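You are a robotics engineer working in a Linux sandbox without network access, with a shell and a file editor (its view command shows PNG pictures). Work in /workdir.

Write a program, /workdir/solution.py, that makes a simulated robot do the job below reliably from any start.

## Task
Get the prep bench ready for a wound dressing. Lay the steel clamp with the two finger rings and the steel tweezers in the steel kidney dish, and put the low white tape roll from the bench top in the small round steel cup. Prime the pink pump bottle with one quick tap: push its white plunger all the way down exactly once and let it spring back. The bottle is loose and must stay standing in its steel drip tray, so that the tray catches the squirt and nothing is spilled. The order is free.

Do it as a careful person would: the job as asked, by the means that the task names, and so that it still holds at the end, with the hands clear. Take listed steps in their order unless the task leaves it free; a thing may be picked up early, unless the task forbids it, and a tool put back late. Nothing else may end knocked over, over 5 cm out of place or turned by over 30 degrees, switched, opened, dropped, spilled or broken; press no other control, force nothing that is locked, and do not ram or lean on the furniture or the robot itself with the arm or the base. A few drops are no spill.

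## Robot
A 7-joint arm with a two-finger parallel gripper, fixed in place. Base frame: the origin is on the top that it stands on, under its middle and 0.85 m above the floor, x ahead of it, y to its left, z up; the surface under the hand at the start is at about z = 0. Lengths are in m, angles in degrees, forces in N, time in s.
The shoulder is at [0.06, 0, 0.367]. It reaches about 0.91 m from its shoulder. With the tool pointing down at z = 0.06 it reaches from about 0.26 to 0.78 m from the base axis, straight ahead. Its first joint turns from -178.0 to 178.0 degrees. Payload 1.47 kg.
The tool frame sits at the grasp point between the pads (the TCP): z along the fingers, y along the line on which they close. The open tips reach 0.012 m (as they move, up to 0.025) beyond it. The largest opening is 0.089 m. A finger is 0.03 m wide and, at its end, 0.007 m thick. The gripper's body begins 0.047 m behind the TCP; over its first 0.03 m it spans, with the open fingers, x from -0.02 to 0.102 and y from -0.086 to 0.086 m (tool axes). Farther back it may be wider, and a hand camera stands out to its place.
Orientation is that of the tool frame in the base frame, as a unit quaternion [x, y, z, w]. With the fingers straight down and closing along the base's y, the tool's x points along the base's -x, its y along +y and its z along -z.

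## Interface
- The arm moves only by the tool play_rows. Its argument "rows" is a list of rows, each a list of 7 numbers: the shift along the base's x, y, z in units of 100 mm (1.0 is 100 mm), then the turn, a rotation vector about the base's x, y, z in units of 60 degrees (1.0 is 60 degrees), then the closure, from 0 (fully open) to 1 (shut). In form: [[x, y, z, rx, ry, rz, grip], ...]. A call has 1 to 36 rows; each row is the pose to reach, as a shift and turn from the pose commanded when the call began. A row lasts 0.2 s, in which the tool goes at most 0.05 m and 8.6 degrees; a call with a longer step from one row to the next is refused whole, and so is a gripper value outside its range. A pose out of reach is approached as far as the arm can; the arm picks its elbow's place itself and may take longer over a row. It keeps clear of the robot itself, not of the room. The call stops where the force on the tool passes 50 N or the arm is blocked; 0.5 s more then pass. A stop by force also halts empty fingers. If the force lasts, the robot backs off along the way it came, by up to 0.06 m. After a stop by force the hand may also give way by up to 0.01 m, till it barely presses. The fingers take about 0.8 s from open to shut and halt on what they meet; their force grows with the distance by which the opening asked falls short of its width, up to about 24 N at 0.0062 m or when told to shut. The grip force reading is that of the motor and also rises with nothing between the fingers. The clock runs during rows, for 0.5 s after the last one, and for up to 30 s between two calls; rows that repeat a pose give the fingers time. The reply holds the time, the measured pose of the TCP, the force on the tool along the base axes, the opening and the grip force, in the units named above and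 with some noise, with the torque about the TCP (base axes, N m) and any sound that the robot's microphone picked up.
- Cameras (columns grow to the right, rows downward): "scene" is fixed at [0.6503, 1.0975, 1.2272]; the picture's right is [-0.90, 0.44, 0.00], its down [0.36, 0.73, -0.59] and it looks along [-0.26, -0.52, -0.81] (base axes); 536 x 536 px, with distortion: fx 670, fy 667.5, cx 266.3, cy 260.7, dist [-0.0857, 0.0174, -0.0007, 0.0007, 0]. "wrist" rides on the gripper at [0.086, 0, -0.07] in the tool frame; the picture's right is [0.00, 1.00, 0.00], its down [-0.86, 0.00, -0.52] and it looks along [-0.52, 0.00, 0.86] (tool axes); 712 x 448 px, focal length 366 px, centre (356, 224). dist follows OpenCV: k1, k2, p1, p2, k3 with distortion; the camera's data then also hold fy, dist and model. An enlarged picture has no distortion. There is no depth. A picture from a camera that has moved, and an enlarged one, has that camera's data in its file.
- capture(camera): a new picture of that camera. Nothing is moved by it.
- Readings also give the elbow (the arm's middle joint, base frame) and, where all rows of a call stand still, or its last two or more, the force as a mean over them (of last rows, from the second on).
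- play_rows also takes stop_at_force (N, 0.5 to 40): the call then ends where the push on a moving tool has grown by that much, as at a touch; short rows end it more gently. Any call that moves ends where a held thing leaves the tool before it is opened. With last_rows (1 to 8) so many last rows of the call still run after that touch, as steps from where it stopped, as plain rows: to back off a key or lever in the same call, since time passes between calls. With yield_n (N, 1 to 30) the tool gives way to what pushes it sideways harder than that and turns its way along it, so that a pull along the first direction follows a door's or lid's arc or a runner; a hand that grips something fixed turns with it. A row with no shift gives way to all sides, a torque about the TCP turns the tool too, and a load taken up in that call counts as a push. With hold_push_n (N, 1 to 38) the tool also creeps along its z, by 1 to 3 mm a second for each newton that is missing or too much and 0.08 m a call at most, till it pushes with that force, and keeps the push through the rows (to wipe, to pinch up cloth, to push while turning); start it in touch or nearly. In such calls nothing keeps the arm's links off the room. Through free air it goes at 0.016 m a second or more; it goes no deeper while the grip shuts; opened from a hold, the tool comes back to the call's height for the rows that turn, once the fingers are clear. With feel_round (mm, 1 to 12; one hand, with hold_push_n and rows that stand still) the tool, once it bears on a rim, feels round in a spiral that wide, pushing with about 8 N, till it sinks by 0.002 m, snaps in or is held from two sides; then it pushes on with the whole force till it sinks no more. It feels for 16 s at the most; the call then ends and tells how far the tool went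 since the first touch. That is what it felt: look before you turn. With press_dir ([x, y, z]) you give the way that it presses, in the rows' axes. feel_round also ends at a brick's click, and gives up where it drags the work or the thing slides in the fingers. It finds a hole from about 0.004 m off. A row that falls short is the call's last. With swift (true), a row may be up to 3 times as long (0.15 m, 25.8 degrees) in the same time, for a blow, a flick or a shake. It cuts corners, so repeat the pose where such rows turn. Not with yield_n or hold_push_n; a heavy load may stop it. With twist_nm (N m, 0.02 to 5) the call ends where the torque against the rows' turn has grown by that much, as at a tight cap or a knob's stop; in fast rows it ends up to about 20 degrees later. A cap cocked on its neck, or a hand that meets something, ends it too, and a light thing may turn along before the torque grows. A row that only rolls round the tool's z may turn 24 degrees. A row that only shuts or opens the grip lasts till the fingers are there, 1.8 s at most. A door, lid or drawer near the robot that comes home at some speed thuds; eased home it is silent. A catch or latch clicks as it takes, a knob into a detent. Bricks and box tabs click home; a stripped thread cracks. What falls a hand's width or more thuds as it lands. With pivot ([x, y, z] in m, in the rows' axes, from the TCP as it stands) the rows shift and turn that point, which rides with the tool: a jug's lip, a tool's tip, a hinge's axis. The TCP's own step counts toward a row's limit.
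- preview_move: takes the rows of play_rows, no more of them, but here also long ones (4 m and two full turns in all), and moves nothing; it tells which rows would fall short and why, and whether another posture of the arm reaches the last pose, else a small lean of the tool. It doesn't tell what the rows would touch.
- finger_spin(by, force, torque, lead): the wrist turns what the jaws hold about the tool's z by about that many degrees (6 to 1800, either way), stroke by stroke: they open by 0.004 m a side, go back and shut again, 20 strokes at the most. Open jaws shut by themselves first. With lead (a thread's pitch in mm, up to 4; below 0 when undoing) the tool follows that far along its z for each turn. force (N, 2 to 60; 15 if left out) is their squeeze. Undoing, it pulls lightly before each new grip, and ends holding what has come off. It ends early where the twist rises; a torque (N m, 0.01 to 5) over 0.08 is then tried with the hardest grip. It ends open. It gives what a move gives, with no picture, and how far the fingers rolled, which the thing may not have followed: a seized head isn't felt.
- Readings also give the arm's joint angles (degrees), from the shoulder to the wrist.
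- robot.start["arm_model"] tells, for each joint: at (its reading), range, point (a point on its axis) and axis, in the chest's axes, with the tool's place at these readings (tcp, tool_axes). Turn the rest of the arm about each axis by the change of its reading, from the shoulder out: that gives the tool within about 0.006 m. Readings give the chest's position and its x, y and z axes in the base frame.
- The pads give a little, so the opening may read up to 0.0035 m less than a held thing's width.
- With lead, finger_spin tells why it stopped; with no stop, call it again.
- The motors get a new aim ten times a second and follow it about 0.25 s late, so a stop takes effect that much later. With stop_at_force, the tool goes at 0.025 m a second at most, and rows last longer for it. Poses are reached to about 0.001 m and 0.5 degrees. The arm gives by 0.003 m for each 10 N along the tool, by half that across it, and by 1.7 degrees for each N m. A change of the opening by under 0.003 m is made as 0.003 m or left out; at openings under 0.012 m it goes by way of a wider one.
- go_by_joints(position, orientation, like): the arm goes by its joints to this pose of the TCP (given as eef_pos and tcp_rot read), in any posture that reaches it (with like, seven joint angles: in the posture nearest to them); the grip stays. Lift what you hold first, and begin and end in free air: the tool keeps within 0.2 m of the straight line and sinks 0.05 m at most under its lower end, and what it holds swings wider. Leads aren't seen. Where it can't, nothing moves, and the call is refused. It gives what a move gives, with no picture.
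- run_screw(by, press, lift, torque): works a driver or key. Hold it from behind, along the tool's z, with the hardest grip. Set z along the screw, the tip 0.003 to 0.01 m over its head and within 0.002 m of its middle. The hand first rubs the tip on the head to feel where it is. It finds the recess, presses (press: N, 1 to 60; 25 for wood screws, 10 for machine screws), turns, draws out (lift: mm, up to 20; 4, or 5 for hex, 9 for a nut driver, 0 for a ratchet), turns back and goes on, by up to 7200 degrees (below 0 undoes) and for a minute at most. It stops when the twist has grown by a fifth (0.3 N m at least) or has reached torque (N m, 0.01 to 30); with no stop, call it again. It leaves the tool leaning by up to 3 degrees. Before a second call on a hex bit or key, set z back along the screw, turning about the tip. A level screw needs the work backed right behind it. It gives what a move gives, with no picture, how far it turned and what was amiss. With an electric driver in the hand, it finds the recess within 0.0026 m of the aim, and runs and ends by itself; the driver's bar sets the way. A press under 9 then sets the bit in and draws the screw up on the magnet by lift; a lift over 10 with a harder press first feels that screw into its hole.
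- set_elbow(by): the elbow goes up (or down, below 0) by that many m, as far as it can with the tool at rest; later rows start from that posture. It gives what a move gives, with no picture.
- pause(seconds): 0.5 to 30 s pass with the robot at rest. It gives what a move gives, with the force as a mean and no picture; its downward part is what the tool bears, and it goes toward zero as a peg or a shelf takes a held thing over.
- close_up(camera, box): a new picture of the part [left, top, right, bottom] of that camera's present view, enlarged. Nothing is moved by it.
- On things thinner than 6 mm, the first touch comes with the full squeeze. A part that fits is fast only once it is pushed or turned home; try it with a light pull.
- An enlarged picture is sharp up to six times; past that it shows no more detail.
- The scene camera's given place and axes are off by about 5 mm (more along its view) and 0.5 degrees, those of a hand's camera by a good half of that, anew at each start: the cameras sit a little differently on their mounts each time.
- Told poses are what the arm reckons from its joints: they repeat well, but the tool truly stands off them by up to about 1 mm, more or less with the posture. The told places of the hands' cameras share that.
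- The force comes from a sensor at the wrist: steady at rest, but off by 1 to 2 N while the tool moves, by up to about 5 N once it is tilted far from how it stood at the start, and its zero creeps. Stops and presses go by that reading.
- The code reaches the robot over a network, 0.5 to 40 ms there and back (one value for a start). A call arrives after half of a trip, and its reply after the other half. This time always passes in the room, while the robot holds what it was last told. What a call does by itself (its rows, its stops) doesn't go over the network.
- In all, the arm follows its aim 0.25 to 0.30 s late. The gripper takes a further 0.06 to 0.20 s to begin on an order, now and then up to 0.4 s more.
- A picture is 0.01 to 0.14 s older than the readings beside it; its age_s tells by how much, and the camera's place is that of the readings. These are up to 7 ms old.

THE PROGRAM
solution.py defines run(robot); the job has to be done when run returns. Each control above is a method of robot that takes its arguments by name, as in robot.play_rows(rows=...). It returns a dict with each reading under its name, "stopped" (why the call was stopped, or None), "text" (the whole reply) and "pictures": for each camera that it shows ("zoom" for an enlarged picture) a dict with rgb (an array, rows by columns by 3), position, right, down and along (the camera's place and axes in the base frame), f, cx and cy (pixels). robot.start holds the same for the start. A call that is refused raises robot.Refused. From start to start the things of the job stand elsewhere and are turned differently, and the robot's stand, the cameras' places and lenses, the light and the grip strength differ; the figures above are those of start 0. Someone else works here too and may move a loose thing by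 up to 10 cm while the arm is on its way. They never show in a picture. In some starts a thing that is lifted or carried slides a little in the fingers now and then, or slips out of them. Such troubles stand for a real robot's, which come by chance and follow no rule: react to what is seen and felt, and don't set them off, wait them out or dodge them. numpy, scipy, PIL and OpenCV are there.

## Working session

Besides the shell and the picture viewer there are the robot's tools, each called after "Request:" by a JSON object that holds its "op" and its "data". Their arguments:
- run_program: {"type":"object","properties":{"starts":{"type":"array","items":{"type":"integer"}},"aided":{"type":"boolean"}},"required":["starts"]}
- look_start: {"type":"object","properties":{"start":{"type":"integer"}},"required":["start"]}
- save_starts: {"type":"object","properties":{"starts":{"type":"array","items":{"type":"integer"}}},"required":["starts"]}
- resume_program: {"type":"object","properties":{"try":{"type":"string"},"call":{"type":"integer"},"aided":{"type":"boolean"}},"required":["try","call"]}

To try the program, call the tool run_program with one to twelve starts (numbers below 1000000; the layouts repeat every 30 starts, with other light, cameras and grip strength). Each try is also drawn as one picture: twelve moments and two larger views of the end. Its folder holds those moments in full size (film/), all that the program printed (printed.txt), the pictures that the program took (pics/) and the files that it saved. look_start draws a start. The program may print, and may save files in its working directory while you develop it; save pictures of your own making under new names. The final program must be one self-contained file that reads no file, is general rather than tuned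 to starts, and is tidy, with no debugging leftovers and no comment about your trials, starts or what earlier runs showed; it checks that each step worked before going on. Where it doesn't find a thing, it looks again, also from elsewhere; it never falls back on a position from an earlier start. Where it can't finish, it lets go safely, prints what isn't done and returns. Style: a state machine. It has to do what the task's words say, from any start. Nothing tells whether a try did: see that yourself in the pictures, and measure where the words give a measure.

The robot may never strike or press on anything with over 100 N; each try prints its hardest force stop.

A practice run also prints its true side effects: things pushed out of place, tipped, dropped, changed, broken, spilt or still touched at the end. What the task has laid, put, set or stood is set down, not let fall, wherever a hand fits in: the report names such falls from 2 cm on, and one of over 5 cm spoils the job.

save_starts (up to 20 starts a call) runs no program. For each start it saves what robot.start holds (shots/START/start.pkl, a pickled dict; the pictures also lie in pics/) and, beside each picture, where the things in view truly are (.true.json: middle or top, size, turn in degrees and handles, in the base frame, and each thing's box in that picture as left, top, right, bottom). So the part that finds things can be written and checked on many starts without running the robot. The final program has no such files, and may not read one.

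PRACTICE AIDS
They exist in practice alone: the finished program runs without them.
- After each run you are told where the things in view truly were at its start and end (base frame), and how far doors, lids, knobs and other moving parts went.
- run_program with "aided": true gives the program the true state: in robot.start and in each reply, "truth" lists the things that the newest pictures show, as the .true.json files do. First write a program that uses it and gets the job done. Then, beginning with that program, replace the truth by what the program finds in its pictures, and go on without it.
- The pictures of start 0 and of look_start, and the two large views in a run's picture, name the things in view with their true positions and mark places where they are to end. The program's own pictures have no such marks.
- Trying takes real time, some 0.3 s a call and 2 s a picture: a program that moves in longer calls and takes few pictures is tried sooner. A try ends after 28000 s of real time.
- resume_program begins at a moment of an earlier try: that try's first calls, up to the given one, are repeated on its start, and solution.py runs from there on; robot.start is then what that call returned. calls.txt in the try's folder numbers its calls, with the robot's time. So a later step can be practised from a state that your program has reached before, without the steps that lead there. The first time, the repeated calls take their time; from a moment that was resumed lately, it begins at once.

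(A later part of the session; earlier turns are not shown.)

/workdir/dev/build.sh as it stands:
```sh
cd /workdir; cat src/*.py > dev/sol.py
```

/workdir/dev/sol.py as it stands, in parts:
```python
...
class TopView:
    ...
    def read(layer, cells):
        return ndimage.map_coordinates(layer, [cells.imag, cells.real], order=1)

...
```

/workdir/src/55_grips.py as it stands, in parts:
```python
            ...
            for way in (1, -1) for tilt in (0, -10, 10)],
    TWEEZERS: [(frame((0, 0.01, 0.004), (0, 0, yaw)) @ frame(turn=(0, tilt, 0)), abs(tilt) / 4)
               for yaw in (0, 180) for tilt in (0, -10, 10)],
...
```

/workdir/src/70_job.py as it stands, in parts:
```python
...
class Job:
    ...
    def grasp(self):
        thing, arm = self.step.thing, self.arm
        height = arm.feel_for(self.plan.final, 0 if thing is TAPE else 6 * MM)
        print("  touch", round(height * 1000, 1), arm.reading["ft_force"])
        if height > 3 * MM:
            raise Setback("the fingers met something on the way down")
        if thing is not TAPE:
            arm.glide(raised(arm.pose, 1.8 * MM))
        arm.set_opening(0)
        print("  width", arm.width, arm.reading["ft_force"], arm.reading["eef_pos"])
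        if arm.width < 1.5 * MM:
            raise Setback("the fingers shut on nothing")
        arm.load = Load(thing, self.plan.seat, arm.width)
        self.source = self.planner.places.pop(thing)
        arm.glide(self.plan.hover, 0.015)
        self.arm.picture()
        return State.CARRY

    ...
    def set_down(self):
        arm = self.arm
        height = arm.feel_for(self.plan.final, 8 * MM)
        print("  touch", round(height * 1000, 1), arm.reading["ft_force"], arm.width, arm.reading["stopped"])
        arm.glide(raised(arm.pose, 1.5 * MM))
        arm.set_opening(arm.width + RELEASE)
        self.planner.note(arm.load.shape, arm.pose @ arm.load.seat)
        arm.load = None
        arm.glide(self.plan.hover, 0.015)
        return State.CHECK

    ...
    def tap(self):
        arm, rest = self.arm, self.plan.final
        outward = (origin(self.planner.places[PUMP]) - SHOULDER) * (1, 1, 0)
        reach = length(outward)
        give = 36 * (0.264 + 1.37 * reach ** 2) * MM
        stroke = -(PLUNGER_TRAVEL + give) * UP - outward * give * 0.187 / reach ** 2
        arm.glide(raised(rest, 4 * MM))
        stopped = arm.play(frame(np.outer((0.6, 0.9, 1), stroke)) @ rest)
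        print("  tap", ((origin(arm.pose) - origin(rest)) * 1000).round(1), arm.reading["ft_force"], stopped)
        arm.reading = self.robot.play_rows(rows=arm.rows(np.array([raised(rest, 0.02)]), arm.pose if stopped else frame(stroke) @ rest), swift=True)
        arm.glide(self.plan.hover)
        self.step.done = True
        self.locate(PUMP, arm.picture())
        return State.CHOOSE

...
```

View /workdir/dev/a.png

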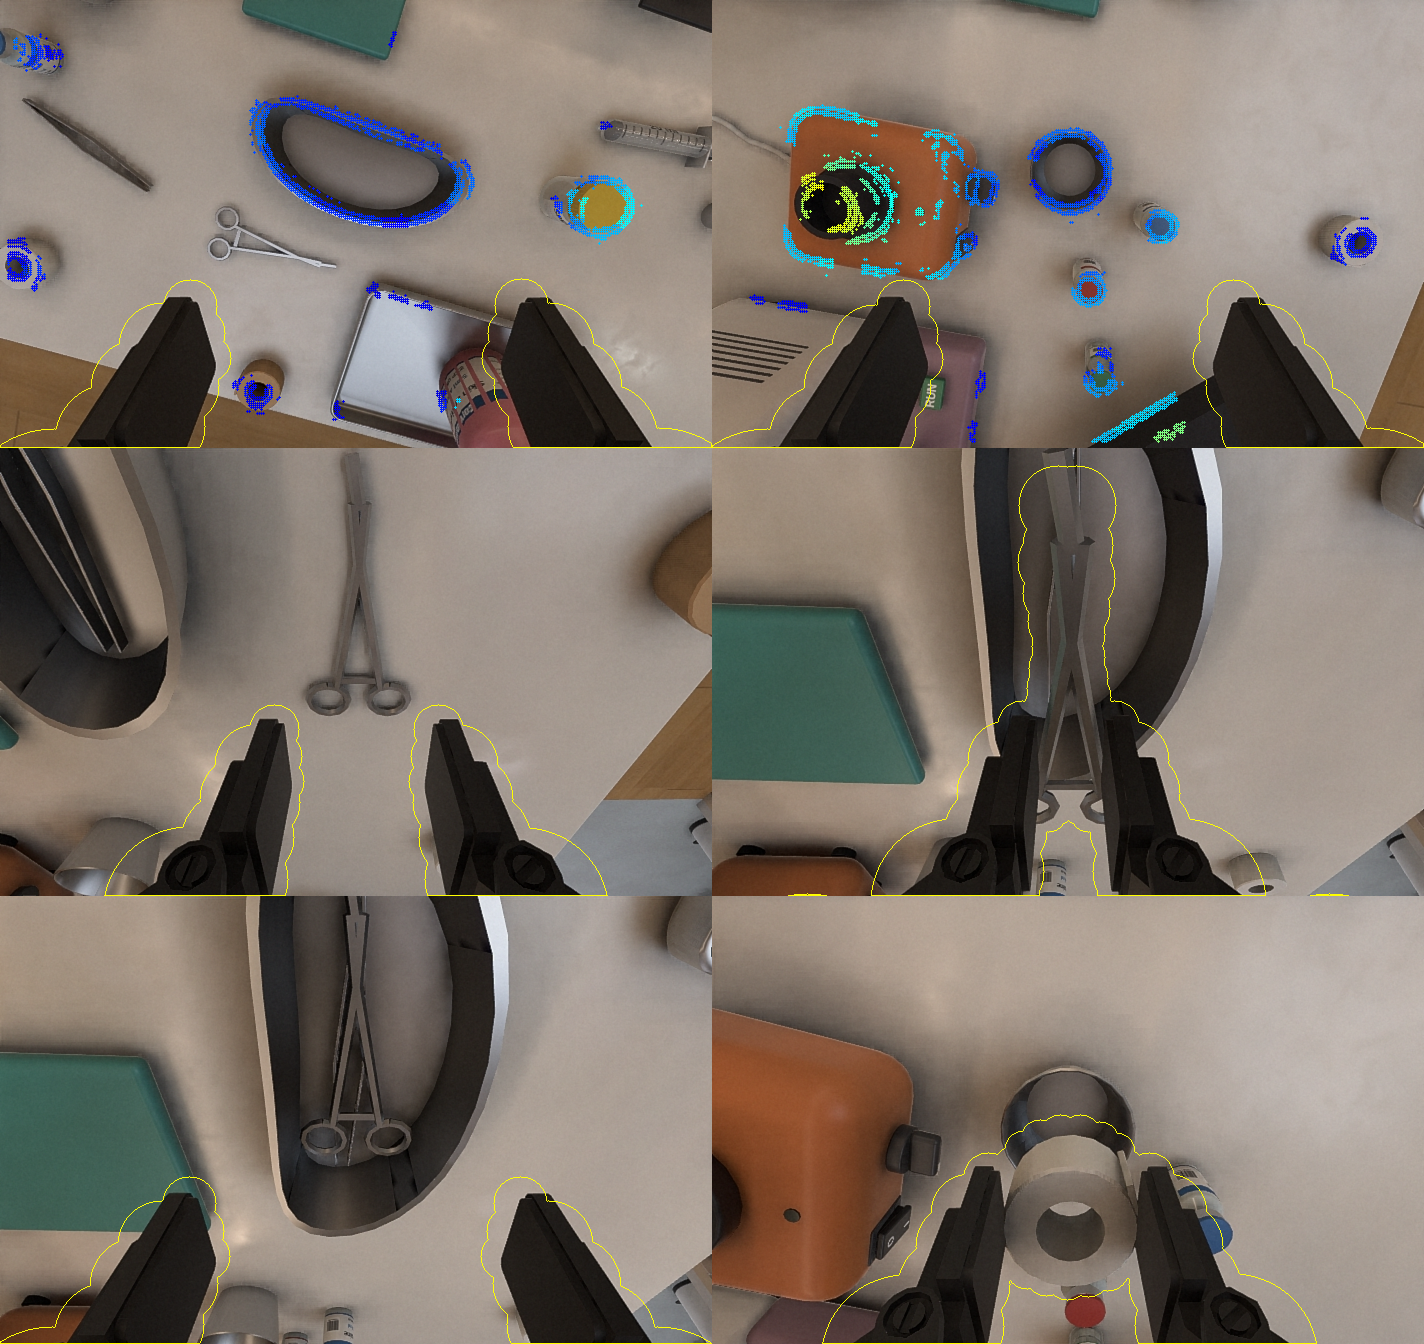

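```bash
cd /workdir && sed -i 's/frame((0, 0.01, 0.004), (0, 0, yaw))/frame((0, -0.007, 0.004), (0, 0, yaw))/' src/55_grips.py && python3 - <<'E'
import re
s=open('/workdir/src/70_job.py').read()
s=s.replace('print("  touch", round(height * 1000, 1), arm.reading["ft_force"], arm.width, arm.reading["stopped"])','self.robot.say("   TOUCH", round(height * 1000, 1))')
s=s.replace('print("  touch", round(height * 1000, 1), arm.reading["ft_force"])','self.robot.say("   TOUCH", round(height * 1000, 1))')
s=s.replace('print("  width", arm.width, arm.reading["ft_force"], arm.reading["eef_pos"])','self.robot.say("   WIDTH", arm.width)')
s=s.replace('print("  tap"','self.robot.say("   TAP"')
s=s.replace('(0.6, 0.9, 1), stroke)) @ rest)','(0.75, 1), stroke)) @ rest, swift=True)')
open('/workdir/src/70_job.py','w').write(s)
E
sh dev/build.sh
```

```text
(no output)
```

Request:
{"op": "run_program", "data": {"starts": [0,2,3,4,5,6,8,9], "aided": true}}

```text
start 0: the program ran to its end; ended at 172 s after 146 calls; force stops 0; side effects: none; picture: runs/010_start0/film.png
truly, at the start (base frame, m): artery clamp middle [0.434, 0.273, 0.003], turned 34.0 degrees; steel kidney dish middle [0.355, 0.593, 0.019], turned 47.0 degrees; dressing forceps middle [0.202, 0.148, 0.004], turned -168.0 degrees; white surgical tape middle [0.421, 0.47, 0.013], turned -149.0 degrees; steel gallipot middle [0.257, 0.473, 0.021], turned 128.0 degrees; skin antiseptic pump head middle [0.623, 0.566, 0.188], slid to -0.0 (shut 0.0, open 0.018); electrode box middle [-0.11, 0.612, 0.585], turned 44.0 degrees; chlorhexidine bottle middle [-0.018, 0.691, 0.595], turned 42.0 degrees; vortex mixer switch middle [-0.022, 0.444, 0.046], turned to -7.0 degrees (shut -7.0, open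 7.0); vortex speed dial middle [0.019, 0.479, 0.046], turned to 0.0 degrees (shut 0.0, open 200.0); blood count analyser middle [-0.237, 0.378, 0.125], turned 45.0 degrees; analyser run key middle [-0.138, 0.343, 0.055], slid to -0.0 (shut 0.0, open 0.004); vortex mixer middle [-0.053, 0.52, 0.062], turned 45.0 degrees; saline tank lid middle [0.058, 0.782, 0.323], turned to -0.0 degrees (shut 0.0, open 105.0); two percent lidocaine vial middle [0.049, 0.346, 0.03], turned 35.0 degrees; hand rub bottle middle [0.05, 0.779, 0.61], turned 56.0 degrees
truly, at the end (base frame, m): artery clamp middle [0.345, 0.593, 0.013], turned -140.0 degrees; steel kidney dish middle [0.359, 0.594, 0.019], turned 46.0 degrees; dressing forceps middle [0.361, 0.591, 0.007], turned 47.0 degrees; white surgical tape middle [0.257, 0.473, 0.017], turned -119.0 degrees; steel gallipot middle [0.257, 0.473, 0.021], turned 128.0 degrees; skin antiseptic pump head middle [0.623, 0.566, 0.188], slid to -0.0 (shut 0.0, open 0.018); skin antiseptic pump middle [0.637, 0.58, 0.082], turned -45.0 degrees; steel instrument tray middle [0.615, 0.559, 0.012], turned 45.0 degrees; specimen pot cap middle [0.488, 0.742, 0.063], turned 45.0 degrees; specimen pot middle [0.488, 0.742, 0.033], turned 45.0 degrees; dermatoscope button middle [0.593, 0.864, 0.1], slid to -0.0 (shut 0.0, open 0.004); beige surgical tape middle [0.523, 0.368, 0.013], turned -45.0 degrees; dermatoscope middle [0.58, 0.877, 0.089], turned 45.0 degrees; used syringe middle [0.474, 0.842, 0.011], turned 52.0 degrees
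truly, parts that move: skin antiseptic pump head slides from 0 (shut) to 18 (open) mm: -0 at the start, -0 to 5.8 on the way, -0 at the end; vortex mixer switch turns from -7 (shut) to 7 (open) degrees: -7 at the start, -7 to -7 on the way, -7 at the end; vortex speed dial turns from 0 (shut) to 200 (open) degrees: 0 at the start, 0 to 0 on the way, 0 at the end; analyser run key slides from 0 (shut) to 4 (open) mm: -0 at the start, -0 to -0 on the way, -0 at the end; saline tank lid turns from 0 (shut) to 105 (open) degrees: -0 at the start, -0 to -0 on the way, -0 at the end; dosing pump start key slides from 0 (shut) to 4 (open) mm: -0 at the start, -0 to -0 on the way, -0 at the end; label print key slides from 0 (shut) to 4 (open) mm: -0 at the start, -0 to -0 on the way, -0 at the end; dermatoscope button slides from 0 (shut) to 4 (open) mm: -0 at the start, -0 to -0 on the way, -0 at the end

start 2: the program ran to its end; ended at 164 s after 158 calls; force stops 0; side effects: none; picture: runs/010_start2/film.png
truly, at the start (base frame, m): artery clamp middle [0.353, -0.038, 0.003], turned -70.0 degrees; steel kidney dish middle [0.681, 0.187, 0.019], turned -165.0 degrees; dressing forceps middle [0.263, 0.047, 0.004], turned -84.0 degrees; white surgical tape middle [0.54, 0.07, 0.013], turned -67.0 degrees; steel gallipot middle [0.453, 0.202, 0.021], turned -10.0 degrees; skin antiseptic pump head middle [0.841, 0.01, 0.188], slid to -0.0 (shut 0.0, open 0.018)
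truly, at the end (base frame, m): artery clamp middle [0.672, 0.178, 0.013], turned -159.0 degrees; steel kidney dish middle [0.68, 0.189, 0.019], turned -165.0 degrees; dressing forceps middle [0.679, 0.193, 0.007], turned -164.0 degrees; white surgical tape middle [0.449, 0.199, 0.017], turned -16.0 degrees; steel gallipot middle [0.449, 0.2, 0.021], turned -9.0 degrees; skin antiseptic pump head middle [0.841, 0.01, 0.188], slid to -0.0 (shut 0.0, open 0.018); skin antiseptic pump middle [0.86, 0.01, 0.082], turned -90.0 degrees; steel instrument tray middle [0.83, 0.01, 0.012], turned 0.0 degrees; specimen pot cap middle [0.87, 0.23, 0.063], turned 0.0 degrees; specimen pot middle [0.87, 0.23, 0.033], turned 0.0 degrees; dermatoscope button middle [1.03, 0.242, 0.1], slid to -0.0 (shut 0.0, open 0.004); beige surgical tape middle [0.63, -0.06, 0.013], turned -90.0 degrees; dermatoscope middle [1.03, 0.26, 0.089], turned 0.0 degrees; used syringe middle [0.931, 0.31, 0.011], turned 7.0 degrees; top dressing drawer middle [0.812, 0.108, -0.147], slid to 0.0 (shut 0.0, open 0.4)
truly, parts that move: skin antiseptic pump head slides from 0 (shut) to 18 (open) mm: -0 at the start, -0 to 11.2 on the way, -0 at the end; dosing pump start key slides from 0 (shut) to 4 (open) mm: -0 at the start, -0 to -0 on the way, -0 at the end; saline tank lid turns from 0 (shut) to 105 (open) degrees: -0 at the start, -0 to -0 on the way, -0 at the end; vortex speed dial turns from 0 (shut) to 200 (open) degrees: 0 at the start, 0 to 0 on the way, 0 at the end; vortex mixer switch turns from -7 (shut) to 7 (open) degrees: -7 at the start, -7 to -7 on the way, -7 at the end; analyser run key slides from 0 (shut) to 4 (open) mm: -0 at the start, -0 to -0 on the way, -0 at the end; top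 drug drawer slides from 0 (shut) to 400 (open) mm: 0 at the start, 0 to 0 on the way, 0 at the end; middle drug drawer slides from 0 (shut) to 400 (open) mm: 0 at the start, 0 to 0 on the way, 0 at the end

start 3: the program ran to its end; ended at 151 s after 141 calls; force stops 0; side effects: none; picture: runs/010_start3/film.png
truly, at the start (base frame, m): artery clamp middle [0.322, 0.281, 0.003], turned 68.0 degrees; steel kidney dish middle [0.307, 0.444, 0.019], turned -144.0 degrees; dressing forceps middle [0.444, 0.308, 0.004], turned 137.0 degrees; white surgical tape middle [0.493, 0.444, 0.013], turned 102.0 degrees; steel gallipot middle [0.166, 0.236, 0.021], turned -83.0 degrees; skin antiseptic pump head middle [0.623, 0.566, 0.188], slid to -0.0 (shut 0.0, open 0.018); beige surgical tape middle [0.523, 0.368, 0.013], turned -45.0 degrees; one percent lidocaine vial middle [0.134, 0.361, 0.03], turned 55.0 degrees
truly, at the end (base frame, m): artery clamp middle [0.319, 0.447, 0.013], turned 32.0 degrees; steel kidney dish middle [0.306, 0.447, 0.019], turned -144.0 degrees; dressing forceps middle [0.304, 0.451, 0.007], turned 35.0 degrees; white surgical tape middle [0.175, 0.262, 0.017], turned -116.0 degrees; steel gallipot middle [0.175, 0.261, 0.021], turned -86.0 degrees; skin antiseptic pump head middle [0.623, 0.567, 0.188], slid to -0.0 (shut 0.0, open 0.018); skin antiseptic pump middle [0.636, 0.58, 0.082], turned -45.0 degrees; steel instrument tray middle [0.615, 0.559, 0.012], turned 45.0 degrees; specimen pot cap middle [0.488, 0.743, 0.063], turned 45.0 degrees; specimen pot middle [0.488, 0.743, 0.033], turned 45.0 degrees; dermatoscope button middle [0.592, 0.864, 0.1], slid to -0.0 (shut 0.0, open 0.004); beige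 surgical tape middle [0.523, 0.368, 0.013], turned -45.0 degrees; dermatoscope middle [0.579, 0.877, 0.089], turned 45.0 degrees; used syringe middle [0.474, 0.842, 0.011], turned 52.0 degrees; top dressing drawer middle [0.533, 0.616, -0.147], slid to 0.0 (shut 0.0, open 0.4)
truly, parts that move: skin antiseptic pump head slides from 0 (shut) to 18 (open) mm: -0 at the start, -0 to 4.2 on the way, -0 at the end; dosing pump start key slides from 0 (shut) to 4 (open) mm: -0 at the start, -0 to -0 on the way, -0 at the end; vortex speed dial turns from 0 (shut) to 200 (open) degrees: 0 at the start, 0 to 0 on the way, 0 at the end; vortex mixer switch turns from -7 (shut) to 7 (open) degrees: -7 at the start, -7 to -7 on the way, -7 at the end; saline tank lid turns from 0 (shut) to 105 (open) degrees: -0 at the start, -0 to -0 on the way, -0 at the end; top dressing drawer slides from 0 (shut) to 400 (open) mm: 0 at the start, 0 to 0 on the way, 0 at the end; top drug drawer slides from 0 (shut) to 400 (open) mm: 0 at the start, 0 to 0 on the way, 0 at the end; analyser run key slides from 0 (shut) to 4 (open) mm: -0 at the start, -0 to -0 on the way, -0 at the end

start 4: the program ran to its end; ended at 179 s after 174 calls; force stops 0; side effects: none; picture: runs/010_start4/film.png
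truly, at the start (base frame, m): artery clamp middle [0.183, 0.239, 0.003], turned -87.0 degrees; steel kidney dish middle [0.339, 0.564, 0.019], turned 38.0 degrees; dressing forceps middle [0.286, 0.311, 0.004], turned 166.0 degrees; white surgical tape middle [0.38, 0.407, 0.013], turned -6.0 degrees; steel gallipot middle [0.2, 0.412, 0.021], turned -71.0 degrees; skin antiseptic pump head middle [0.623, 0.566, 0.188], slid to -0.0 (shut 0.0, open 0.018)
truly, at the end (base frame, m): artery clamp middle [0.325, 0.563, 0.013], turned -148.0 degrees; steel kidney dish middle [0.34, 0.563, 0.019], turned 38.0 degrees; dressing forceps middle [0.342, 0.559, 0.007], turned 38.0 degrees; white surgical tape middle [0.199, 0.413, 0.017], turned -11.0 degrees; steel gallipot middle [0.2, 0.412, 0.021], turned -71.0 degrees; skin antiseptic pump head middle [0.623, 0.567, 0.188], slid to -0.0 (shut 0.0, open 0.018); skin antiseptic pump middle [0.636, 0.58, 0.082], turned -45.0 degrees; steel instrument tray middle [0.615, 0.559, 0.012], turned 45.0 degrees; specimen pot cap middle [0.488, 0.743, 0.063], turned 45.0 degrees; specimen pot middle [0.488, 0.743, 0.033], turned 45.0 degrees; dermatoscope button middle [0.592, 0.864, 0.1], slid to -0.0 (shut 0.0, open 0.004); beige surgical tape middle [0.523, 0.368, 0.013], turned -45.0 degrees; dermatoscope middle [0.579, 0.877, 0.089], turned 45.0 degrees; used syringe middle [0.474, 0.842, 0.011], turned 52.0 degrees; top dressing drawer middle [0.533, 0.616, -0.147], slid to 0.0 (shut 0.0, open 0.4)
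truly, parts that move: skin antiseptic pump head slides from 0 (shut) to 18 (open) mm: -0 at the start, -0 to 7.9 on the way, -0 at the end; dosing pump start key slides from 0 (shut) to 4 (open) mm: -0 at the start, -0 to -0 on the way, -0 at the end; saline tank lid turns from 0 (shut) to 105 (open) degrees: -0 at the start, -0 to -0 on the way, -0 at the end; vortex speed dial turns from 0 (shut) to 200 (open) degrees: 0 at the start, 0 to 0 on the way, 0 at the end; vortex mixer switch turns from -7 (shut) to 7 (open) degrees: -7 at the start, -7 to -7 on the way, -7 at the end; top dressing drawer slides from 0 (shut) to 400 (open) mm: 0 at the start, 0 to 0 on the way, 0 at the end; dosing pump volume dial turns from 0 (shut) to 240 (open) degrees: 0 at the start, 0 to 0 on the way, 0 at the end; analyser run key slides from 0 (shut) to 4 (open) mm: -0 at the start, -0 to -0 on the way, -0 at the end
setback State.CARRY no clear way to reach the place

start 5: the program ran to its end; ended at 138 s after 129 calls; force stops 0; side effects: none; picture: runs/010_start5/film.png
truly, at the start (base frame, m): artery clamp middle [0.355, 0.319, 0.003], turned 179.0 degrees; steel kidney dish middle [0.273, 0.574, 0.019], turned -134.0 degrees; dressing forceps middle [0.345, 0.441, 0.004], turned 48.0 degrees; white surgical tape middle [0.293, 0.464, 0.013], turned -40.0 degrees; steel gallipot middle [0.167, 0.351, 0.021], turned 127.0 degrees; skin antiseptic pump head middle [0.587, 0.602, 0.188], slid to -0.0 (shut 0.0, open 0.018); one percent lidocaine vial middle [0.099, 0.396, 0.03], turned 55.0 degrees
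truly, at the end (base frame, m): artery clamp middle [0.269, 0.564, 0.013], turned -128.0 degrees; steel kidney dish middle [0.271, 0.578, 0.019], turned -133.0 degrees; dressing forceps middle [0.268, 0.58, 0.007], turned 47.0 degrees; white surgical tape middle [0.167, 0.351, 0.017], turned -135.0 degrees; steel gallipot middle [0.167, 0.351, 0.021], turned 127.0 degrees; skin antiseptic pump head middle [0.587, 0.602, 0.188], slid to -0.0 (shut 0.0, open 0.018); skin antiseptic pump middle [0.601, 0.616, 0.082], turned -45.0 degrees; steel instrument tray middle [0.58, 0.594, 0.012], turned 45.0 degrees; specimen pot cap middle [0.452, 0.778, 0.063], turned 45.0 degrees; specimen pot middle [0.452, 0.778, 0.033], turned 45.0 degrees; dermatoscope button middle [0.557, 0.9, 0.1], slid to -0.0 (shut 0.0, open 0.004); beige surgical tape middle [0.488, 0.403, 0.013], turned -45.0 degrees; dermatoscope middle [0.544, 0.912, 0.089], turned 45.0 degrees; used syringe middle [0.439, 0.878, 0.011], turned 52.0 degrees; top dressing drawer middle [0.497, 0.651, -0.147], slid to 0.0 (shut 0.0, open 0.4)
truly, parts that move: skin antiseptic pump head slides from 0 (shut) to 18 (open) mm: -0 at the start, -0 to 8.4 on the way, -0 at the end; vortex speed dial turns from 0 (shut) to 200 (open) degrees: 0 at the start, 0 to 0 on the way, 0 at the end; dosing pump volume dial turns from 0 (shut) to 240 (open) degrees: 0 at the start, 0 to 0 on the way, 0 at the end; top dressing drawer slides from 0 (shut) to 400 (open) mm: 0 at the start, 0 to 0 on the way, 0 at the end; vortex mixer switch turns from -7 (shut) to 7 (open) degrees: -7 at the start, -7 to -7 on the way, -7 at the end; top drug drawer slides from 0 (shut) to 400 (open) mm: 0 at the start, 0 to 0 on the way, 0 at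 the end; analyser run key slides from 0 (shut) to 4 (open) mm: -0 at the start, -0 to -0 on the way, -0 at the end; middle drug drawer slides from 0 (shut) to 400 (open) mm: 0 at the start, 0 to 0 on the way, 0 at the end

start 6: the program ran to its end; ended at 147 s after 130 calls; force stops 0; side effects: gallipot was pushed out of place; picture: runs/010_start6/film.png
truly, at the start (base frame, m): artery clamp middle [0.24, 0.167, 0.003], turned -113.0 degrees; steel kidney dish middle [0.39, 0.611, 0.019], turned -119.0 degrees; dressing forceps middle [0.148, 0.282, 0.004], turned 65.0 degrees; white surgical tape middle [0.427, 0.468, 0.013], turned -166.0 degrees; steel gallipot middle [0.071, 0.454, 0.021], turned -56.0 degrees; skin antiseptic pump head middle [0.623, 0.566, 0.188], slid to -0.0 (shut 0.0, open 0.018)
truly, at the end (base frame, m): artery clamp middle [0.391, 0.6, 0.013], turned -114.0 degrees; steel kidney dish middle [0.388, 0.614, 0.019], turned -119.0 degrees; dressing forceps middle [0.384, 0.615, 0.007], turned 62.0 degrees; white surgical tape middle [0.051, 0.402, 0.017], turned 179.0 degrees; steel gallipot middle [0.052, 0.403, 0.021], turned -112.0 degrees; skin antiseptic pump head middle [0.623, 0.567, 0.188], slid to -0.0 (shut 0.0, open 0.018); skin antiseptic pump middle [0.636, 0.58, 0.082], turned -45.0 degrees; steel instrument tray middle [0.615, 0.559, 0.012], turned 45.0 degrees; specimen pot cap middle [0.488, 0.743, 0.063], turned 45.0 degrees; specimen pot middle [0.488, 0.743, 0.033], turned 45.0 degrees; dermatoscope button middle [0.592, 0.864, 0.1], slid to -0.0 (shut 0.0, open 0.004); beige surgical tape middle [0.523, 0.368, 0.013], turned -45.0 degrees; dermatoscope middle [0.579, 0.877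, 0.089], turned 45.0 degrees; used syringe middle [0.474, 0.842, 0.011], turned 52.0 degrees; top dressing drawer middle [0.533, 0.616, -0.147], slid to 0.0 (shut 0.0, open 0.4)
truly, parts that move: skin antiseptic pump head slides from 0 (shut) to 18 (open) mm: -0 at the start, -0 to 4.4 on the way, -0 at the end; dosing pump start key slides from 0 (shut) to 4 (open) mm: -0 at the start, -0 to -0 on the way, -0 at the end; dermatoscope button slides from 0 (shut) to 4 (open) mm: -0 at the start, -0 to -0 on the way, -0 at the end; saline tank lid turns from 0 (shut) to 105 (open) degrees: -0 at the start, -0 to -0 on the way, -0 at the end; vortex mixer switch turns from -7 (shut) to 7 (open) degrees: -7 at the start, -7 to -7 on the way, -7 at the end; vortex speed dial turns from 0 (shut) to 200 (open) degrees: 0 at the start, 0 to 0 on the way, -0 at the end; top drug drawer slides from 0 (shut) to 400 (open) mm: 0 at the start, 0 to 0 on the way, 0 at the end; dosing pump volume dial turns from 0 (shut) to 240 (open) degrees: 0 at the start, 0 to 0 on the way, 0 at the end

start 8: the program ran to its end; ended at 139 s after 133 calls; force stops 1, the hardest at 50 N; side effects: none; picture: runs/010_start8/film.png
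truly, at the start (base frame, m): artery clamp middle [0.381, 0.463, 0.003], turned -141.0 degrees; steel kidney dish middle [0.355, 0.593, 0.019], turned 47.0 degrees; dressing forceps middle [0.465, 0.322, 0.004], turned 146.0 degrees; white surgical tape middle [0.32, 0.227, 0.013], turned -102.0 degrees; steel gallipot middle [0.256, 0.297, 0.021], turned 22.0 degrees; skin antiseptic pump head middle [0.623, 0.566, 0.188], slid to -0.0 (shut 0.0, open 0.018); electrode box middle [-0.11, 0.612, 0.585], turned 44.0 degrees; chlorhexidine bottle middle [-0.018, 0.691, 0.595], turned 42.0 degrees; one percent lidocaine vial middle [0.134, 0.361, 0.03], turned 55.0 degrees; two percent lidocaine vial middle [0.049, 0.346, 0.03], turned 35.0 degrees; vortex speed dial middle [0.019, 0.479, 0.046], turned to 0.0 degrees (shut 0.0, open 200.0); saline tank lid middle [0.058, 0.782, 0.323], turned to -0.0 degrees (shut 0.0, open 105.0); formalin pot middle [-0.25, 0.452, 0.554], turned 37.0 degrees; vortex mixer switch middle [-0.022, 0.444, 0.046], turned to -7.0 degrees (shut -7.0, open 7.0)
truly, at the end (base frame, m): artery clamp middle [0.344, 0.591, 0.013], turned -139.0 degrees; steel kidney dish middle [0.358, 0.592, 0.019], turned 46.0 degrees; dressing forceps middle [0.361, 0.589, 0.007], turned 46.0 degrees; white surgical tape middle [0.256, 0.296, 0.017], turned -108.0 degrees; steel gallipot middle [0.256, 0.297, 0.021], turned 23.0 degrees; skin antiseptic pump head middle [0.623, 0.566, 0.188], slid to -0.0 (shut 0.0, open 0.018); skin antiseptic pump middle [0.636, 0.58, 0.082], turned -45.0 degrees; steel instrument tray middle [0.615, 0.559, 0.012], turned 45.0 degrees; specimen pot cap middle [0.488, 0.742, 0.063], turned 45.0 degrees; specimen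 pot middle [0.488, 0.742, 0.033], turned 45.0 degrees; dermatoscope button middle [0.593, 0.864, 0.1], slid to -0.0 (shut 0.0, open 0.004); beige surgical tape middle [0.523, 0.368, 0.013], turned -45.0 degrees; dermatoscope middle [0.58, 0.877, 0.089], turned 45.0 degrees; used syringe middle [0.474, 0.842, 0.011], turned 52.0 degrees; top dressing drawer middle [0.533, 0.616, -0.147], slid to 0.0 (shut 0.0, open 0.4)
truly, parts that move: skin antiseptic pump head slides from 0 (shut) to 18 (open) mm: -0 at the start, -0 to 3.9 on the way, -0 at the end; vortex speed dial turns from 0 (shut) to 200 (open) degrees: 0 at the start, 0 to 0 on the way, 0 at the end; saline tank lid turns from 0 (shut) to 105 (open) degrees: -0 at the start, -0 to -0 on the way, -0 at the end; vortex mixer switch turns from -7 (shut) to 7 (open) degrees: -7 at the start, -7 to -7 on the way, -7 at the end; dosing pump start key slides from 0 (shut) to 4 (open) mm: -0 at the start, -0 to -0 on the way, -0 at the end; dermatoscope button slides from 0 (shut) to 4 (open) mm: -0 at the start, -0 to -0 on the way, -0 at the end; top dressing drawer slides from 0 (shut) to 400 (open) mm: 0 at the start, 0 to 0 on the way, 0 at the end; top drug drawer slides from 0 (shut) to 400 (open) mm: 0 at the start, 0 to 0 on the way, 0 at the end

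start 9: the program ran to its end; ended at 241 s after 188 calls; force stops 0; side effects: none; picture: runs/010_start9/film.png
truly, at the start (base frame, m): artery clamp middle [0.175, 0.105, 0.003], turned 40.0 degrees; steel kidney dish middle [0.389, 0.602, 0.019], turned 69.0 degrees; dressing forceps middle [0.137, 0.255, 0.004], turned -157.0 degrees; white surgical tape middle [0.343, 0.427, 0.013], turned -67.0 degrees; steel gallipot middle [0.301, 0.318, 0.021], turned 142.0 degrees; skin antiseptic pump head middle [0.623, 0.566, 0.188], slid to -0.0 (shut 0.0, open 0.018)
truly, at the end (base frame, m): artery clamp middle [0.386, 0.613, 0.013], turned 73.0 degrees; steel kidney dish middle [0.391, 0.6, 0.019], turned 68.0 degrees; dressing forceps middle [0.394, 0.598, 0.007], turned 68.0 degrees; white surgical tape middle [0.302, 0.318, 0.017], turned -162.0 degrees; steel gallipot middle [0.301, 0.318, 0.021], turned 141.0 degrees; skin antiseptic pump head middle [0.623, 0.567, 0.188], slid to -0.0 (shut 0.0, open 0.018); skin antiseptic pump middle [0.636, 0.58, 0.082], turned -45.0 degrees; steel instrument tray middle [0.615, 0.559, 0.012], turned 45.0 degrees; specimen pot cap middle [0.488, 0.743, 0.063], turned 45.0 degrees; specimen pot middle [0.488, 0.743, 0.033], turned 45.0 degrees; dermatoscope button middle [0.592, 0.864, 0.1], slid to -0.0 (shut 0.0, open 0.004); beige surgical tape middle [0.523, 0.368, 0.013], turned -45.0 degrees; dermatoscope middle [0.579, 0.877, 0.089], turned 45.0 degrees; used syringe middle [0.474, 0.842, 0.011], turned 52.0 degrees; top dressing drawer middle [0.533, 0.616, -0.147], slid to 0.0 (shut 0.0, open 0.4)
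truly, parts that move: skin antiseptic pump head slides from 0 (shut) to 18 (open) mm: -0 at the start, -0 to 7.3 on the way, -0 at the end; dosing pump start key slides from 0 (shut) to 4 (open) mm: -0 at the start, -0 to -0 on the way, -0 at the end; saline tank lid turns from 0 (shut) to 105 (open) degrees: -0 at the start, -0 to -0 on the way, -0 at the end; label print key slides from 0 (shut) to 4 (open) mm: -0 at the start, -0 to -0 on the way, -0 at the end; vortex mixer switch turns from -7 (shut) to 7 (open) degrees: -7 at the start, -7 to -7 on the way, -7 at the end; vortex speed dial turns from 0 (shut) to 200 (open) degrees: 0 at the start, 0 to 0 on the way, 0 at the end; analyser run key slides from 0 (shut) to 4 (open) mm: -0 at the start, -0 to -0 on the way, -0 at the end; top drug drawer slides from 0 (shut) to 400 (open) mm: 0 at the start, 0 to 0 on the way, 0 at the end
setback State.CARRY no clear way to reach the place
setback State.CARRY no clear way to reach the place
```

```bash
cd /workdir; for s in 0 2 3 4 5 6 8 9; do echo "== $s"; grep -E "TAP" runs/010_start$s/log.txt | cut -c1-110; grep -E "TOUCH|WIDTH" runs/010_start$s/log.txt | tr -d '\n' | sed 's/   TOUCH/ T/g;s/   WIDTH/ W/g'; echo; grep held runs/010_start$s/log.txt | sed 's/   held//;s/  */ /g;s/cz.*//' | tr '\n' ';'; echo; done; for s in 3 6; do sed -n '/STATE grasp white/,/STATE choose/p' runs/010_start$s/log.txt | cut -c1-170; done
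```

```text
== 0
   TAP [ 0.4  0.6 -6.3] [-3.2, -2.0, 12.9] stopped in row 2: the arm was blocked; the commanded pose is now th
 T 0.0 W 0.0148 T 2.0 T -0.0 W 0.0158 T 8.8 T -inf W 0.0454 T -0.5
 [ 0.6 0.1 -2.1] 0 tilt 0 ; [ 3.8 -0.3 -13.9] 0 tilt 9 ; [ 1.1 0.1 -4.4] 0 tilt 1 ; [-1.2 0. -2.8] 0 tilt 0 ; [-3.2 -0.1 -9.4] 0 tilt 4 ; [ 0.6 0.4 -1.1] tilt 0 ; [ 0.5 -0.2 -0.7] tilt 1 ;
== 2
   TAP [ -0.1  -0.3 -11.4] [-3.4, -0.3, 9.2] stopped in row 2: the arm was blocked; the commanded pose is now 
 T 0.1 W 0.0147 T 0.5 T 0.3 W 0.016 T 9.3 T -inf W 0.0445 T -3.5
 [ 0.7 0.1 -1.5] 2 tilt 0 ; [ 3.5 0.7 -14. ] 2 tilt 11 ; [-0.9 0.2 -1.8] 0 tilt 0 ; [-1.9 -0.1 -5.7] 0 tilt 2 ; [-0.8 0.3 -0.3] tilt 0 ; [-0.7 0.4 -0.5] tilt 0 ;
== 3
   TAP [ 0.7  0.9 -4.2] [-2.6, -2.8, 11.5] stopped in row 2: the arm was blocked; the commanded pose is now th
 T -0.7 W 0.0148 T 0.9 T 0.3 W 0.016 T 9.2 T -inf W 0.0445 T -6.1
 [ 0.5 0.4 -1.9] -1 tilt 0 ; [ 0.4 -0.3 -2.4] -1 tilt 1 ; [-0.2 0.3 -3.4] 0 tilt 1 ; [ 0.6 -0.1 -2.7] 0 tilt 0 ; [0.1 0.5 0.1] tilt 0 ; [ 0.2 0. -5.7] tilt 2 ;
== 4
   TAP [-0.3 -0.1 -8.6] [-3.7, -2.8, 12.5] stopped in row 2: the arm was blocked; the commanded pose is now th
 T -0.7 W 0.0148 T 0.3 T -0.1 W 0.0207 T -0.4 W 0.0207 T 8.7 T -inf W 0.0445 T -0.5
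 [ 0.9 -0.1 -1. ] 0 tilt 0 ; [ 0.5 0.9 -1.8] 0 tilt 0 ; [ 0.2 0.7 -2.2] 1 tilt 1 ; [-0. -0.5 -2.4] 0 tilt 1 ; [ 1. -0.4 -2. ] 0 tilt 1 ; [-0.5 -0.8 -0.3] tilt 0 ; [-0.9 -0.9 0.1] tilt 0 ;
== 5
   TAP [-0.1 -0.3 -9.2] [-3.0, -4.0, 14.5] stopped in row 2: the arm was blocked; the commanded pose is now th
 T -0.0 W 0.0124 T -3.5 T -0.0 W 0.016 T 8.8 T -inf W 0.0445 T -0.5
 [ 1.1 -0.1 -1.6] -1 tilt 0 ; [ -3.4 0.5 -14.5] -1 tilt 11 ; [-1.8 -0. -2.4] 0 tilt 0 ; [-1.2 -0.4 -2.6] 0 tilt 0 ; [ 0.1 0. -0.7] tilt 0 ; [ 0.3 -0.5 -1.1] tilt 0 ;
== 6
   TAP [ 0.5  1.1 -6. ] [-1.1, -2.5, 13.9] stopped in row 2: the arm was blocked; the commanded pose is now th
 T 0.3 W 0.0148 T -0.3 T -0.1 W 0.0152 T 8.4 T -inf W 0.0436 T -3.6
 [-0.4 -0.8 -1.8] 0 tilt 0 ; [ -3.4 0.2 -13.1] 0 tilt 10 ; [ 0. 0.8 -2.8] 0 tilt 1 ; [-1.5 0.1 -7. ] 0 tilt 3 ; [-0.4 1.3 0.3] tilt 1 ; [-0.4 1.3 -5.6] tilt 3 ;
== 8
   TAP [-0.8 -0.7 -4.2] [0.7, 0.1, 6.4] stopped in row 2: the force on the tool passed its limit at 50 N (the 
 T -0.5 W 0.0148 T 0.5 T 0.5 W 0.0157 T 9.5 T -inf W 0.0435 T -0.8
 [ 1.1 0.4 -1.5] -1 tilt 0 ; [ 1.2 -0.5 -1.3] -1 tilt 0 ; [-0.8 0.2 -3.6] 1 tilt 1 ; [-0.8 0.2 -3.3] 1 tilt 0 ; [-0. 0.4 -0.9] tilt 0 ; [-0.4 0.3 -1.3] tilt 0 ;
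== 9
   TAP [ 1.   0.4 -7.8] [-2.7, -1.8, 11.5] stopped in row 2: the arm was blocked; the commanded pose is now th
 T 0.0 W 0.0149 T 3.4 T 0.2 W 0.0149 T 0.4 W 0.0149 T -0.4 W 0.0164 T 5.2 T -inf W 0.0443 T -0.4
 [-0.7 0.4 -2.8] -2 tilt 1 ; [-0.4 -0.4 -6.6] 0 tilt 2 ; [ 1.5 0.4 -2.3] -1 tilt 0 ; [ 0.1 0.4 -2.2] 0 tilt 0 ; [-0.2 -0.6 -2. ] 0 tilt 0 ; [ -5.8 0.6 -18.5] 0 tilt 14 ; [ 0.1 1. -0.3] tilt 0 ; [-0.2 0.6 -0.3] tilt 1 ;
STATE grasp white tape roll
  play_rows n=21 t=113.0 p=[0.4934, 0.4461, 0.045] F=[0.4, -0.2, -0.4] w=0.0663 q=[55, 48, -7, 104, 44, 11, 128]  
   TOUCH -inf
  play_rows n=1 t=114.7 p=[0.4931, 0.4459, 0.0455] F=[0.2, -0.5, 0.0] w=0.0445 q=[55, 48, -7, 104, 44, 12, 129]  
   WIDTH 0.0445
  play_rows n=5 t=116.3 p=[0.4811, 0.4237, 0.1151] F=[0.3, -0.3, -0.3] w=0.0445 q=[59, 35, -13, 113, 41, 16, 131]  
   TRUTH white surgical tape [0.493, 0.444, 0.013] -> [0.48, 0.422, 0.082] 102.0 0
   held [0.1 0.5 0.1]  tilt 0 cz 12.1
STATE carry white tape roll
  play_rows n=36 t=124.3 p=[0.1648, 0.2354, 0.1445] F=[-0.1, 0.1, 0.1] w=0.0441 q=[46, -5, 13, 156, 15, 48, 18]  
  play_rows n=2 t=125.3 p=[0.1639, 0.2348, 0.1429] F=[-0.7, -0.1, 0.0] w=0.0441 q=[46, -5, 14, 156, 14, 47, 18]  
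   TRUTH white surgical tape [0.48, 0.422, 0.082] -> [0.166, 0.236, 0.105] -105.0 2
   held [ 0.2  0.  -5.7]  tilt 2 cz 7.3
   note steel cup [0.166 0.236 0.   ] 0 err [0. 0. 0.] 0 view 31
   plan [0.164 0.235 0.069] [ 30. -20.  -0.] 1.4
STATE carry white tape roll
  play_rows n=2 t=126.4 p=[0.1642, 0.2346, 0.1439] F=[-0.1, -0.2, 0.1] w=0.0441 q=[46, -5, 13, 156, 15, 48, 17]  
   plan [0.164 0.235 0.069] [ 30. -20.  -0.] 1.4
STATE set_down white tape roll
  play_rows n=27 t=132.6 p=[0.1645, 0.2348, 0.0626] F=[0.1, -0.1, 0.1] w=0.0441 q=[46, 13, 13, 156, 14, 29, 16] stopped in row 27: the force on the tool changed by as muc
   TOUCH -6.1
  play_rows n=1 t=133.3 p=[0.1641, 0.2346, 0.0634] F=[-0.4, 0.0, -0.2] w=0.0441 q=[46, 13, 14, 156, 14, 29, 16]  
  play_rows n=1 t=134.8 p=[0.1643, 0.2345, 0.0642] F=[0.0, 0.2, -0.4] w=0.0517 q=[46, 13, 14, 156, 14, 30, 16]  
   note white tape roll [0.166 0.236 0.019] 150 err [  0.3  -0.2 -73. ] 150 view 31
  play_rows n=6 t=136.6 p=[0.1635, 0.2347, 0.1439] F=[-0.6, 0.5, -0.7] w=0.0517 q=[46, -6, 14, 157, 15, 47, 18]  
STATE check white tape roll
  play_rows n=1 t=137.9 p=[0.1635, 0.2346, 0.1435] F=[-0.9, 0.2, -0.7] w=0.0908 q=[46, -6, 14, 157, 15, 47, 18]  
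   TRUTH white surgical tape [0.166, 0.236, 0.105] -> [0.172, 0.239, 0.113] -101.0 3
   TRUTH steel gallipot [0.166, 0.236, 0.021] -> [0.171, 0.239, 0.118] -82.0 3
   note steel cup [0.171 0.239 0.095] 0 err [0. 0. 0.] 0 view 32
STATE choose white tape roll
STATE grasp white tape roll
  play_rows n=21 t=115.6 p=[0.4292, 0.4635, 0.0435] F=[0.2, 0.3, 0.0] w=0.0664 q=[61, 51, -9, 91, -3, 42, -62]  
   TOUCH -inf
  play_rows n=1 t=117.2 p=[0.429, 0.4637, 0.0444] F=[-0.3, -0.2, 0.1] w=0.0436 q=[62, 51, -9, 91, -3, 42, -62]  
   WIDTH 0.0436
  play_rows n=5 t=118.8 p=[0.4234, 0.4737, 0.117] F=[-0.3, -0.2, -0.2] w=0.0436 q=[64, 43, -10, 91, -2, 51, -62]  
   TRUTH white surgical tape [0.427, 0.468, 0.013] -> [0.42, 0.48, 0.085] -166.0 1
   held [-0.4  1.3  0.3]  tilt 1 cz 12.3
STATE carry white tape roll
  play_rows n=18 t=123.2 p=[0.0744, 0.4495, 0.1438] F=[0.1, -0.1, 0.0] w=0.0436 q=[91, 19, -1, 124, -6, 45, -25]  
   TRUTH white surgical tape [0.42, 0.48, 0.085] -> [0.071, 0.456, 0.108] -165.0 3
   held [-0.4  1.3 -5.6]  tilt 3 cz 8.4
   note steel cup [0.071 0.454 0.   ] 0 err [0. 0. 0.] 0 view 31
   plan [0.074 0.449 0.068] [120. -10.  -0.] 0.7
STATE carry white tape roll
  play_rows n=2 t=124.3 p=[0.0743, 0.4489, 0.1425] F=[0.1, -0.6, -0.4] w=0.0436 q=[92, 19, -1, 124, -7, 46, -25]  
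   plan [0.074 0.449 0.068] [120. -10.  -0.] 0.7
STATE set_down white tape roll
  play_rows n=27 t=130.1 p=[0.0734, 0.4496, 0.0642] F=[-0.2, 0.1, 0.8] w=0.0436 q=[93, 30, -3, 124, -6, 35, -24] stopped in row 26: the force on the tool changed by as mu
   TOUCH -3.6
  play_rows n=1 t=130.8 p=[0.0732, 0.4489, 0.0655] F=[0.1, -0.1, -0.4] w=0.0436 q=[93, 30, -3, 124, -6, 35, -24]  
  play_rows n=1 t=132.0 p=[0.0733, 0.4488, 0.0652] F=[0.0, 0.1, -1.0] w=0.0516 q=[93, 30, -3, 124, -6, 35, -24]  
   note white tape roll [0.07  0.454 0.021] 0 err [ -0.6  -2.1 -73.1] 0 view 31
  play_rows n=6 t=133.9 p=[0.0741, 0.4492, 0.1434] F=[-0.4, 0.3, -0.5] w=0.0516 q=[91, 19, -1, 124, -6, 46, -26]  
STATE check white tape roll
  play_rows n=1 t=135.0 p=[0.0741, 0.4493, 0.1434] F=[-0.2, 0.2, 0.1] w=0.0888 q=[91, 19, -1, 124, -6, 46, -26]  
   TRUTH white surgical tape [0.071, 0.456, 0.108] -> [0.051, 0.402, 0.017] 179.0 0
   TRUTH steel gallipot [0.071, 0.454, 0.021] -> [0.052, 0.403, 0.021] -112.0 0
   note steel cup [0.052 0.403 0.   ] 0 err [0. 0. 0.] 0 view 32
STATE choose white tape roll
```

```bash
cd /workdir && for s in 0 2 3 5 6 9; do echo "== $s"; grep held runs/010_start$s/log.txt | sed 's/.*tilt/t/' | tr '\n' ';'; echo; done; for s in 0 2 3 4 5 6 8 9; do awk '/^STATE/{st=$2} /TRUTH/{if(st=="inspect"||st=="approach"||st=="aim"||st=="survey")print FILENAME,st,$0}' runs/010_start$s/log.txt; done; grep -h preview runs/010_start*/log.txt | cut -c1-150 | head; for s in 4 9; do grep -E "^STATE (gr|set|rec)|plan|SETB" runs/010_start$s/log.txt | uniq | cut -c1-90| head -22; done; sed -n '/STATE set_down clamp/,/STATE choose/p' runs/010_start0/log.txt | cut -c1-150
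```

```text
== 0
t 0 cz 1.9;t 9 cz 0.7;t 1 cz 0.6;t 0 cz 1.2;t 4 cz -1.4;t 0 cz 11.9;t 1 cz 12.3;
== 2
t 0 cz 2.5;t 11 cz 2.6;t 0 cz 1.2;t 2 cz 0.3;t 0 cz 11.7;t 0 cz 12.5;
== 3
t 0 cz 2.1;t 1 cz 2.6;t 1 cz 0.6;t 0 cz 0.3;t 0 cz 12.1;t 2 cz 7.3;
== 5
t 0 cz 2.4;t 11 cz 2.1;t 0 cz 1.6;t 0 cz 1.4;t 0 cz 12.3;t 0 cz 11.9;
== 6
t 0 cz 3.2;t 10 cz 3.5;t 1 cz 1.2;t 3 cz 0.0;t 1 cz 12.3;t 3 cz 8.4;
== 9
t 1 cz 1.2;t 2 cz -0.6;t 0 cz 1.7;t 0 cz 0.8;t 0 cz 2.0;t 14 cz -0.2;t 0 cz 12.7;t 1 cz 12.7;
runs/010_start3/log.txt aim    TRUTH white surgical tape [0.172, 0.239, 0.113] -> [0.175, 0.262, 0.017] -116.0 0
runs/010_start3/log.txt aim    TRUTH steel gallipot [0.171, 0.239, 0.118] -> [0.175, 0.261, 0.021] -86.0 0
runs/010_start4/log.txt inspect    TRUTH artery clamp [0.182, 0.265, 0.072] -> [0.182, 0.265, 0.003] -86.0 0
runs/010_start9/log.txt inspect    TRUTH artery clamp [0.204, 0.131, 0.067] -> [0.205, 0.13, 0.003] 39.0 0
runs/010_start9/log.txt inspect    TRUTH artery clamp [0.225, 0.147, 0.071] -> [0.225, 0.146, 0.003] 39.0 0
  preview would fall short: row 25, 26, 27, 28 (row 25: the arm would meet the robot's body; short by 0.001 m and 14.0 degrees; another posture of the
  preview would fall short: row 25, 26, 27 (row 25: the arm would meet the robot's body; short by 0.001 m and 13.0 degrees; another posture of the arm
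  preview would fall short: row 23, 24, 25, 26, 27, 28, 29, 30, 31, 32, 33, 34, 35, 36 (row 23: joint 7 at its end (1 is at the shoulder); short by 0.
  preview would fall short: row 23, 24, 25, 26, 27, 28, 29, 30, 31, 32, 33, 34, 35, 36 (row 23: joint 7 at its end (1 is at the shoulder); short by 0.
  preview would fall short: row 23, 24, 25, 26, 27, 28, 29, 30, 31, 32, 33, 34, 35, 36 (row 23: joint 7 at its end (1 is at the shoulder); short by 0.
  preview would fall short: row 23, 24, 25, 26, 27, 28, 29, 30, 31, 32, 33, 34, 35, 36 (row 23: joint 7 at its end (1 is at the shoulder); short by 0.
  preview would fall short: row 21, 22, 23, 24, 25, 26, 27, 28, 29, 30, 31, 32, 33, 34, 35, 36 (row 21: the arm would meet the robot's body; short by 
  preview would fall short: row 21, 22, 23, 24, 25, 26, 27, 28, 29, 30, 31, 32, 33, 34, 35, 36 (row 21: the arm would meet the robot's body; short by 
  preview would fall short: row 22, 23, 24, 25, 26, 27, 28, 29, 30, 31, 32, 33, 34, 35, 36 (row 22: joint 7 at its end (1 is at the shoulder); short b
  preview would fall short: row 22, 23, 24, 25, 26, 27, 28, 29, 30, 31, 32, 33, 34, 35, 36 (row 22: the arm would meet the robot's body; short by 0.00
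   plan [0.286 0.311 0.025] [166.  -0.  -0.] 6.3
STATE grasp tweezers
   plan [0.343 0.558 0.029] [38. -0. -0.] 6.9
STATE set_down tweezers
   plan [0.183 0.245 0.027] [ 93. -20.  -0.] 11.9
STATE grasp clamp
SETBACK carry clamp no clear way to reach the place
   plan [0.183 0.245 0.027] [ 93. -20.  -0.] 11.9
STATE recover clamp
   plan [0.182 0.268 0.027] [ 94. -10.  -0.] 9.8
STATE grasp clamp
   plan [0.329 0.563 0.031] [ 34. -10.  -0.] 10.5
STATE set_down clamp
   plan [0.38  0.407 0.043] [90.  0. -0.] 0.4
STATE grasp white tape roll
   plan [0.2   0.412 0.066] [90. -0. -0.] 0.2
STATE set_down white tape roll
   plan [0.635 0.579 0.227] [45. 35. -0.] 0.0
   plan [0.136 0.254 0.028] [ 47. -20.  -0.] 13.2
STATE grasp tweezers
   plan [0.396 0.601 0.032] [-111.  -20.   -0.] 8.1
STATE set_down tweezers
   plan [0.204 0.129 0.028] [ 40. -30.   0.] 18.0
STATE grasp clamp
SETBACK carry clamp no clear way to reach the place
   plan [0.204 0.129 0.028] [ 40. -30.   0.] 18.0
STATE recover clamp
   plan [0.231 0.151 0.028] [ 39. -20.   0.] 16.8
STATE grasp clamp
SETBACK carry clamp no clear way to reach the place
   plan [0.231 0.151 0.028] [ 39. -20.   0.] 16.8
STATE recover clamp
   plan [0.252 0.168 0.025] [39. -0. -0.] 11.8
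STATE grasp clamp
   plan [0.398 0.645 0.034] [72. 10. -0.] 11.3
STATE set_down clamp
   plan [0.343 0.427 0.043] [90. -0. -0.] 0.6
STATE grasp white tape roll
   plan [0.301 0.318 0.066] [-0.  0. -0.] 0.4
STATE set_down white tape roll
STATE set_down clamp
  play_rows n=27 t=111.5 p=[0.3205, 0.5707, 0.039] F=[-0.5, 0.5, 0.6] w=0.0155 q=[43, 55, 27, 93, -48, 34, -124] stopped in row 16: the force on the t
   TOUCH 8.8
  play_rows n=1 t=112.2 p=[0.3214, 0.57, 0.0396] F=[-0.2, 0.2, -0.2] w=0.0155 q=[43, 55, 27, 93, -48, 34, -124]  
  play_rows n=1 t=113.2 p=[0.3208, 0.5702, 0.0407] F=[-0.2, 0.4, 0.0] w=0.023 q=[43, 55, 27, 93, -48, 34, -124]  
   note clamp [0.343 0.59  0.015] -138 err [ -2.1  -1.1 -54.4] 0 view 22
  play_rows n=5 t=114.7 p=[0.3212, 0.569, 0.105] F=[-0.1, 0.3, 0.2] w=0.023 q=[39, 48, 32, 96, -43, 39, -128]  
STATE check clamp
  play_rows n=1 t=116.3 p=[0.3215, 0.569, 0.1049] F=[-0.1, 0.4, 0.1] w=0.0886 q=[39, 48, 32, 96, -43, 39, -128]  
   TRUTH artery clamp [0.345, 0.591, 0.077] -> [0.345, 0.593, 0.013] -140.0 14
   TRUTH steel kidney dish [0.356, 0.592, 0.019] -> [0.359, 0.594, 0.019] 46.0 0
   note kidney dish [0.359 0.594 0.   ] 46 err [0. 0. 0.] 0 view 23
STATE choose clamp
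```

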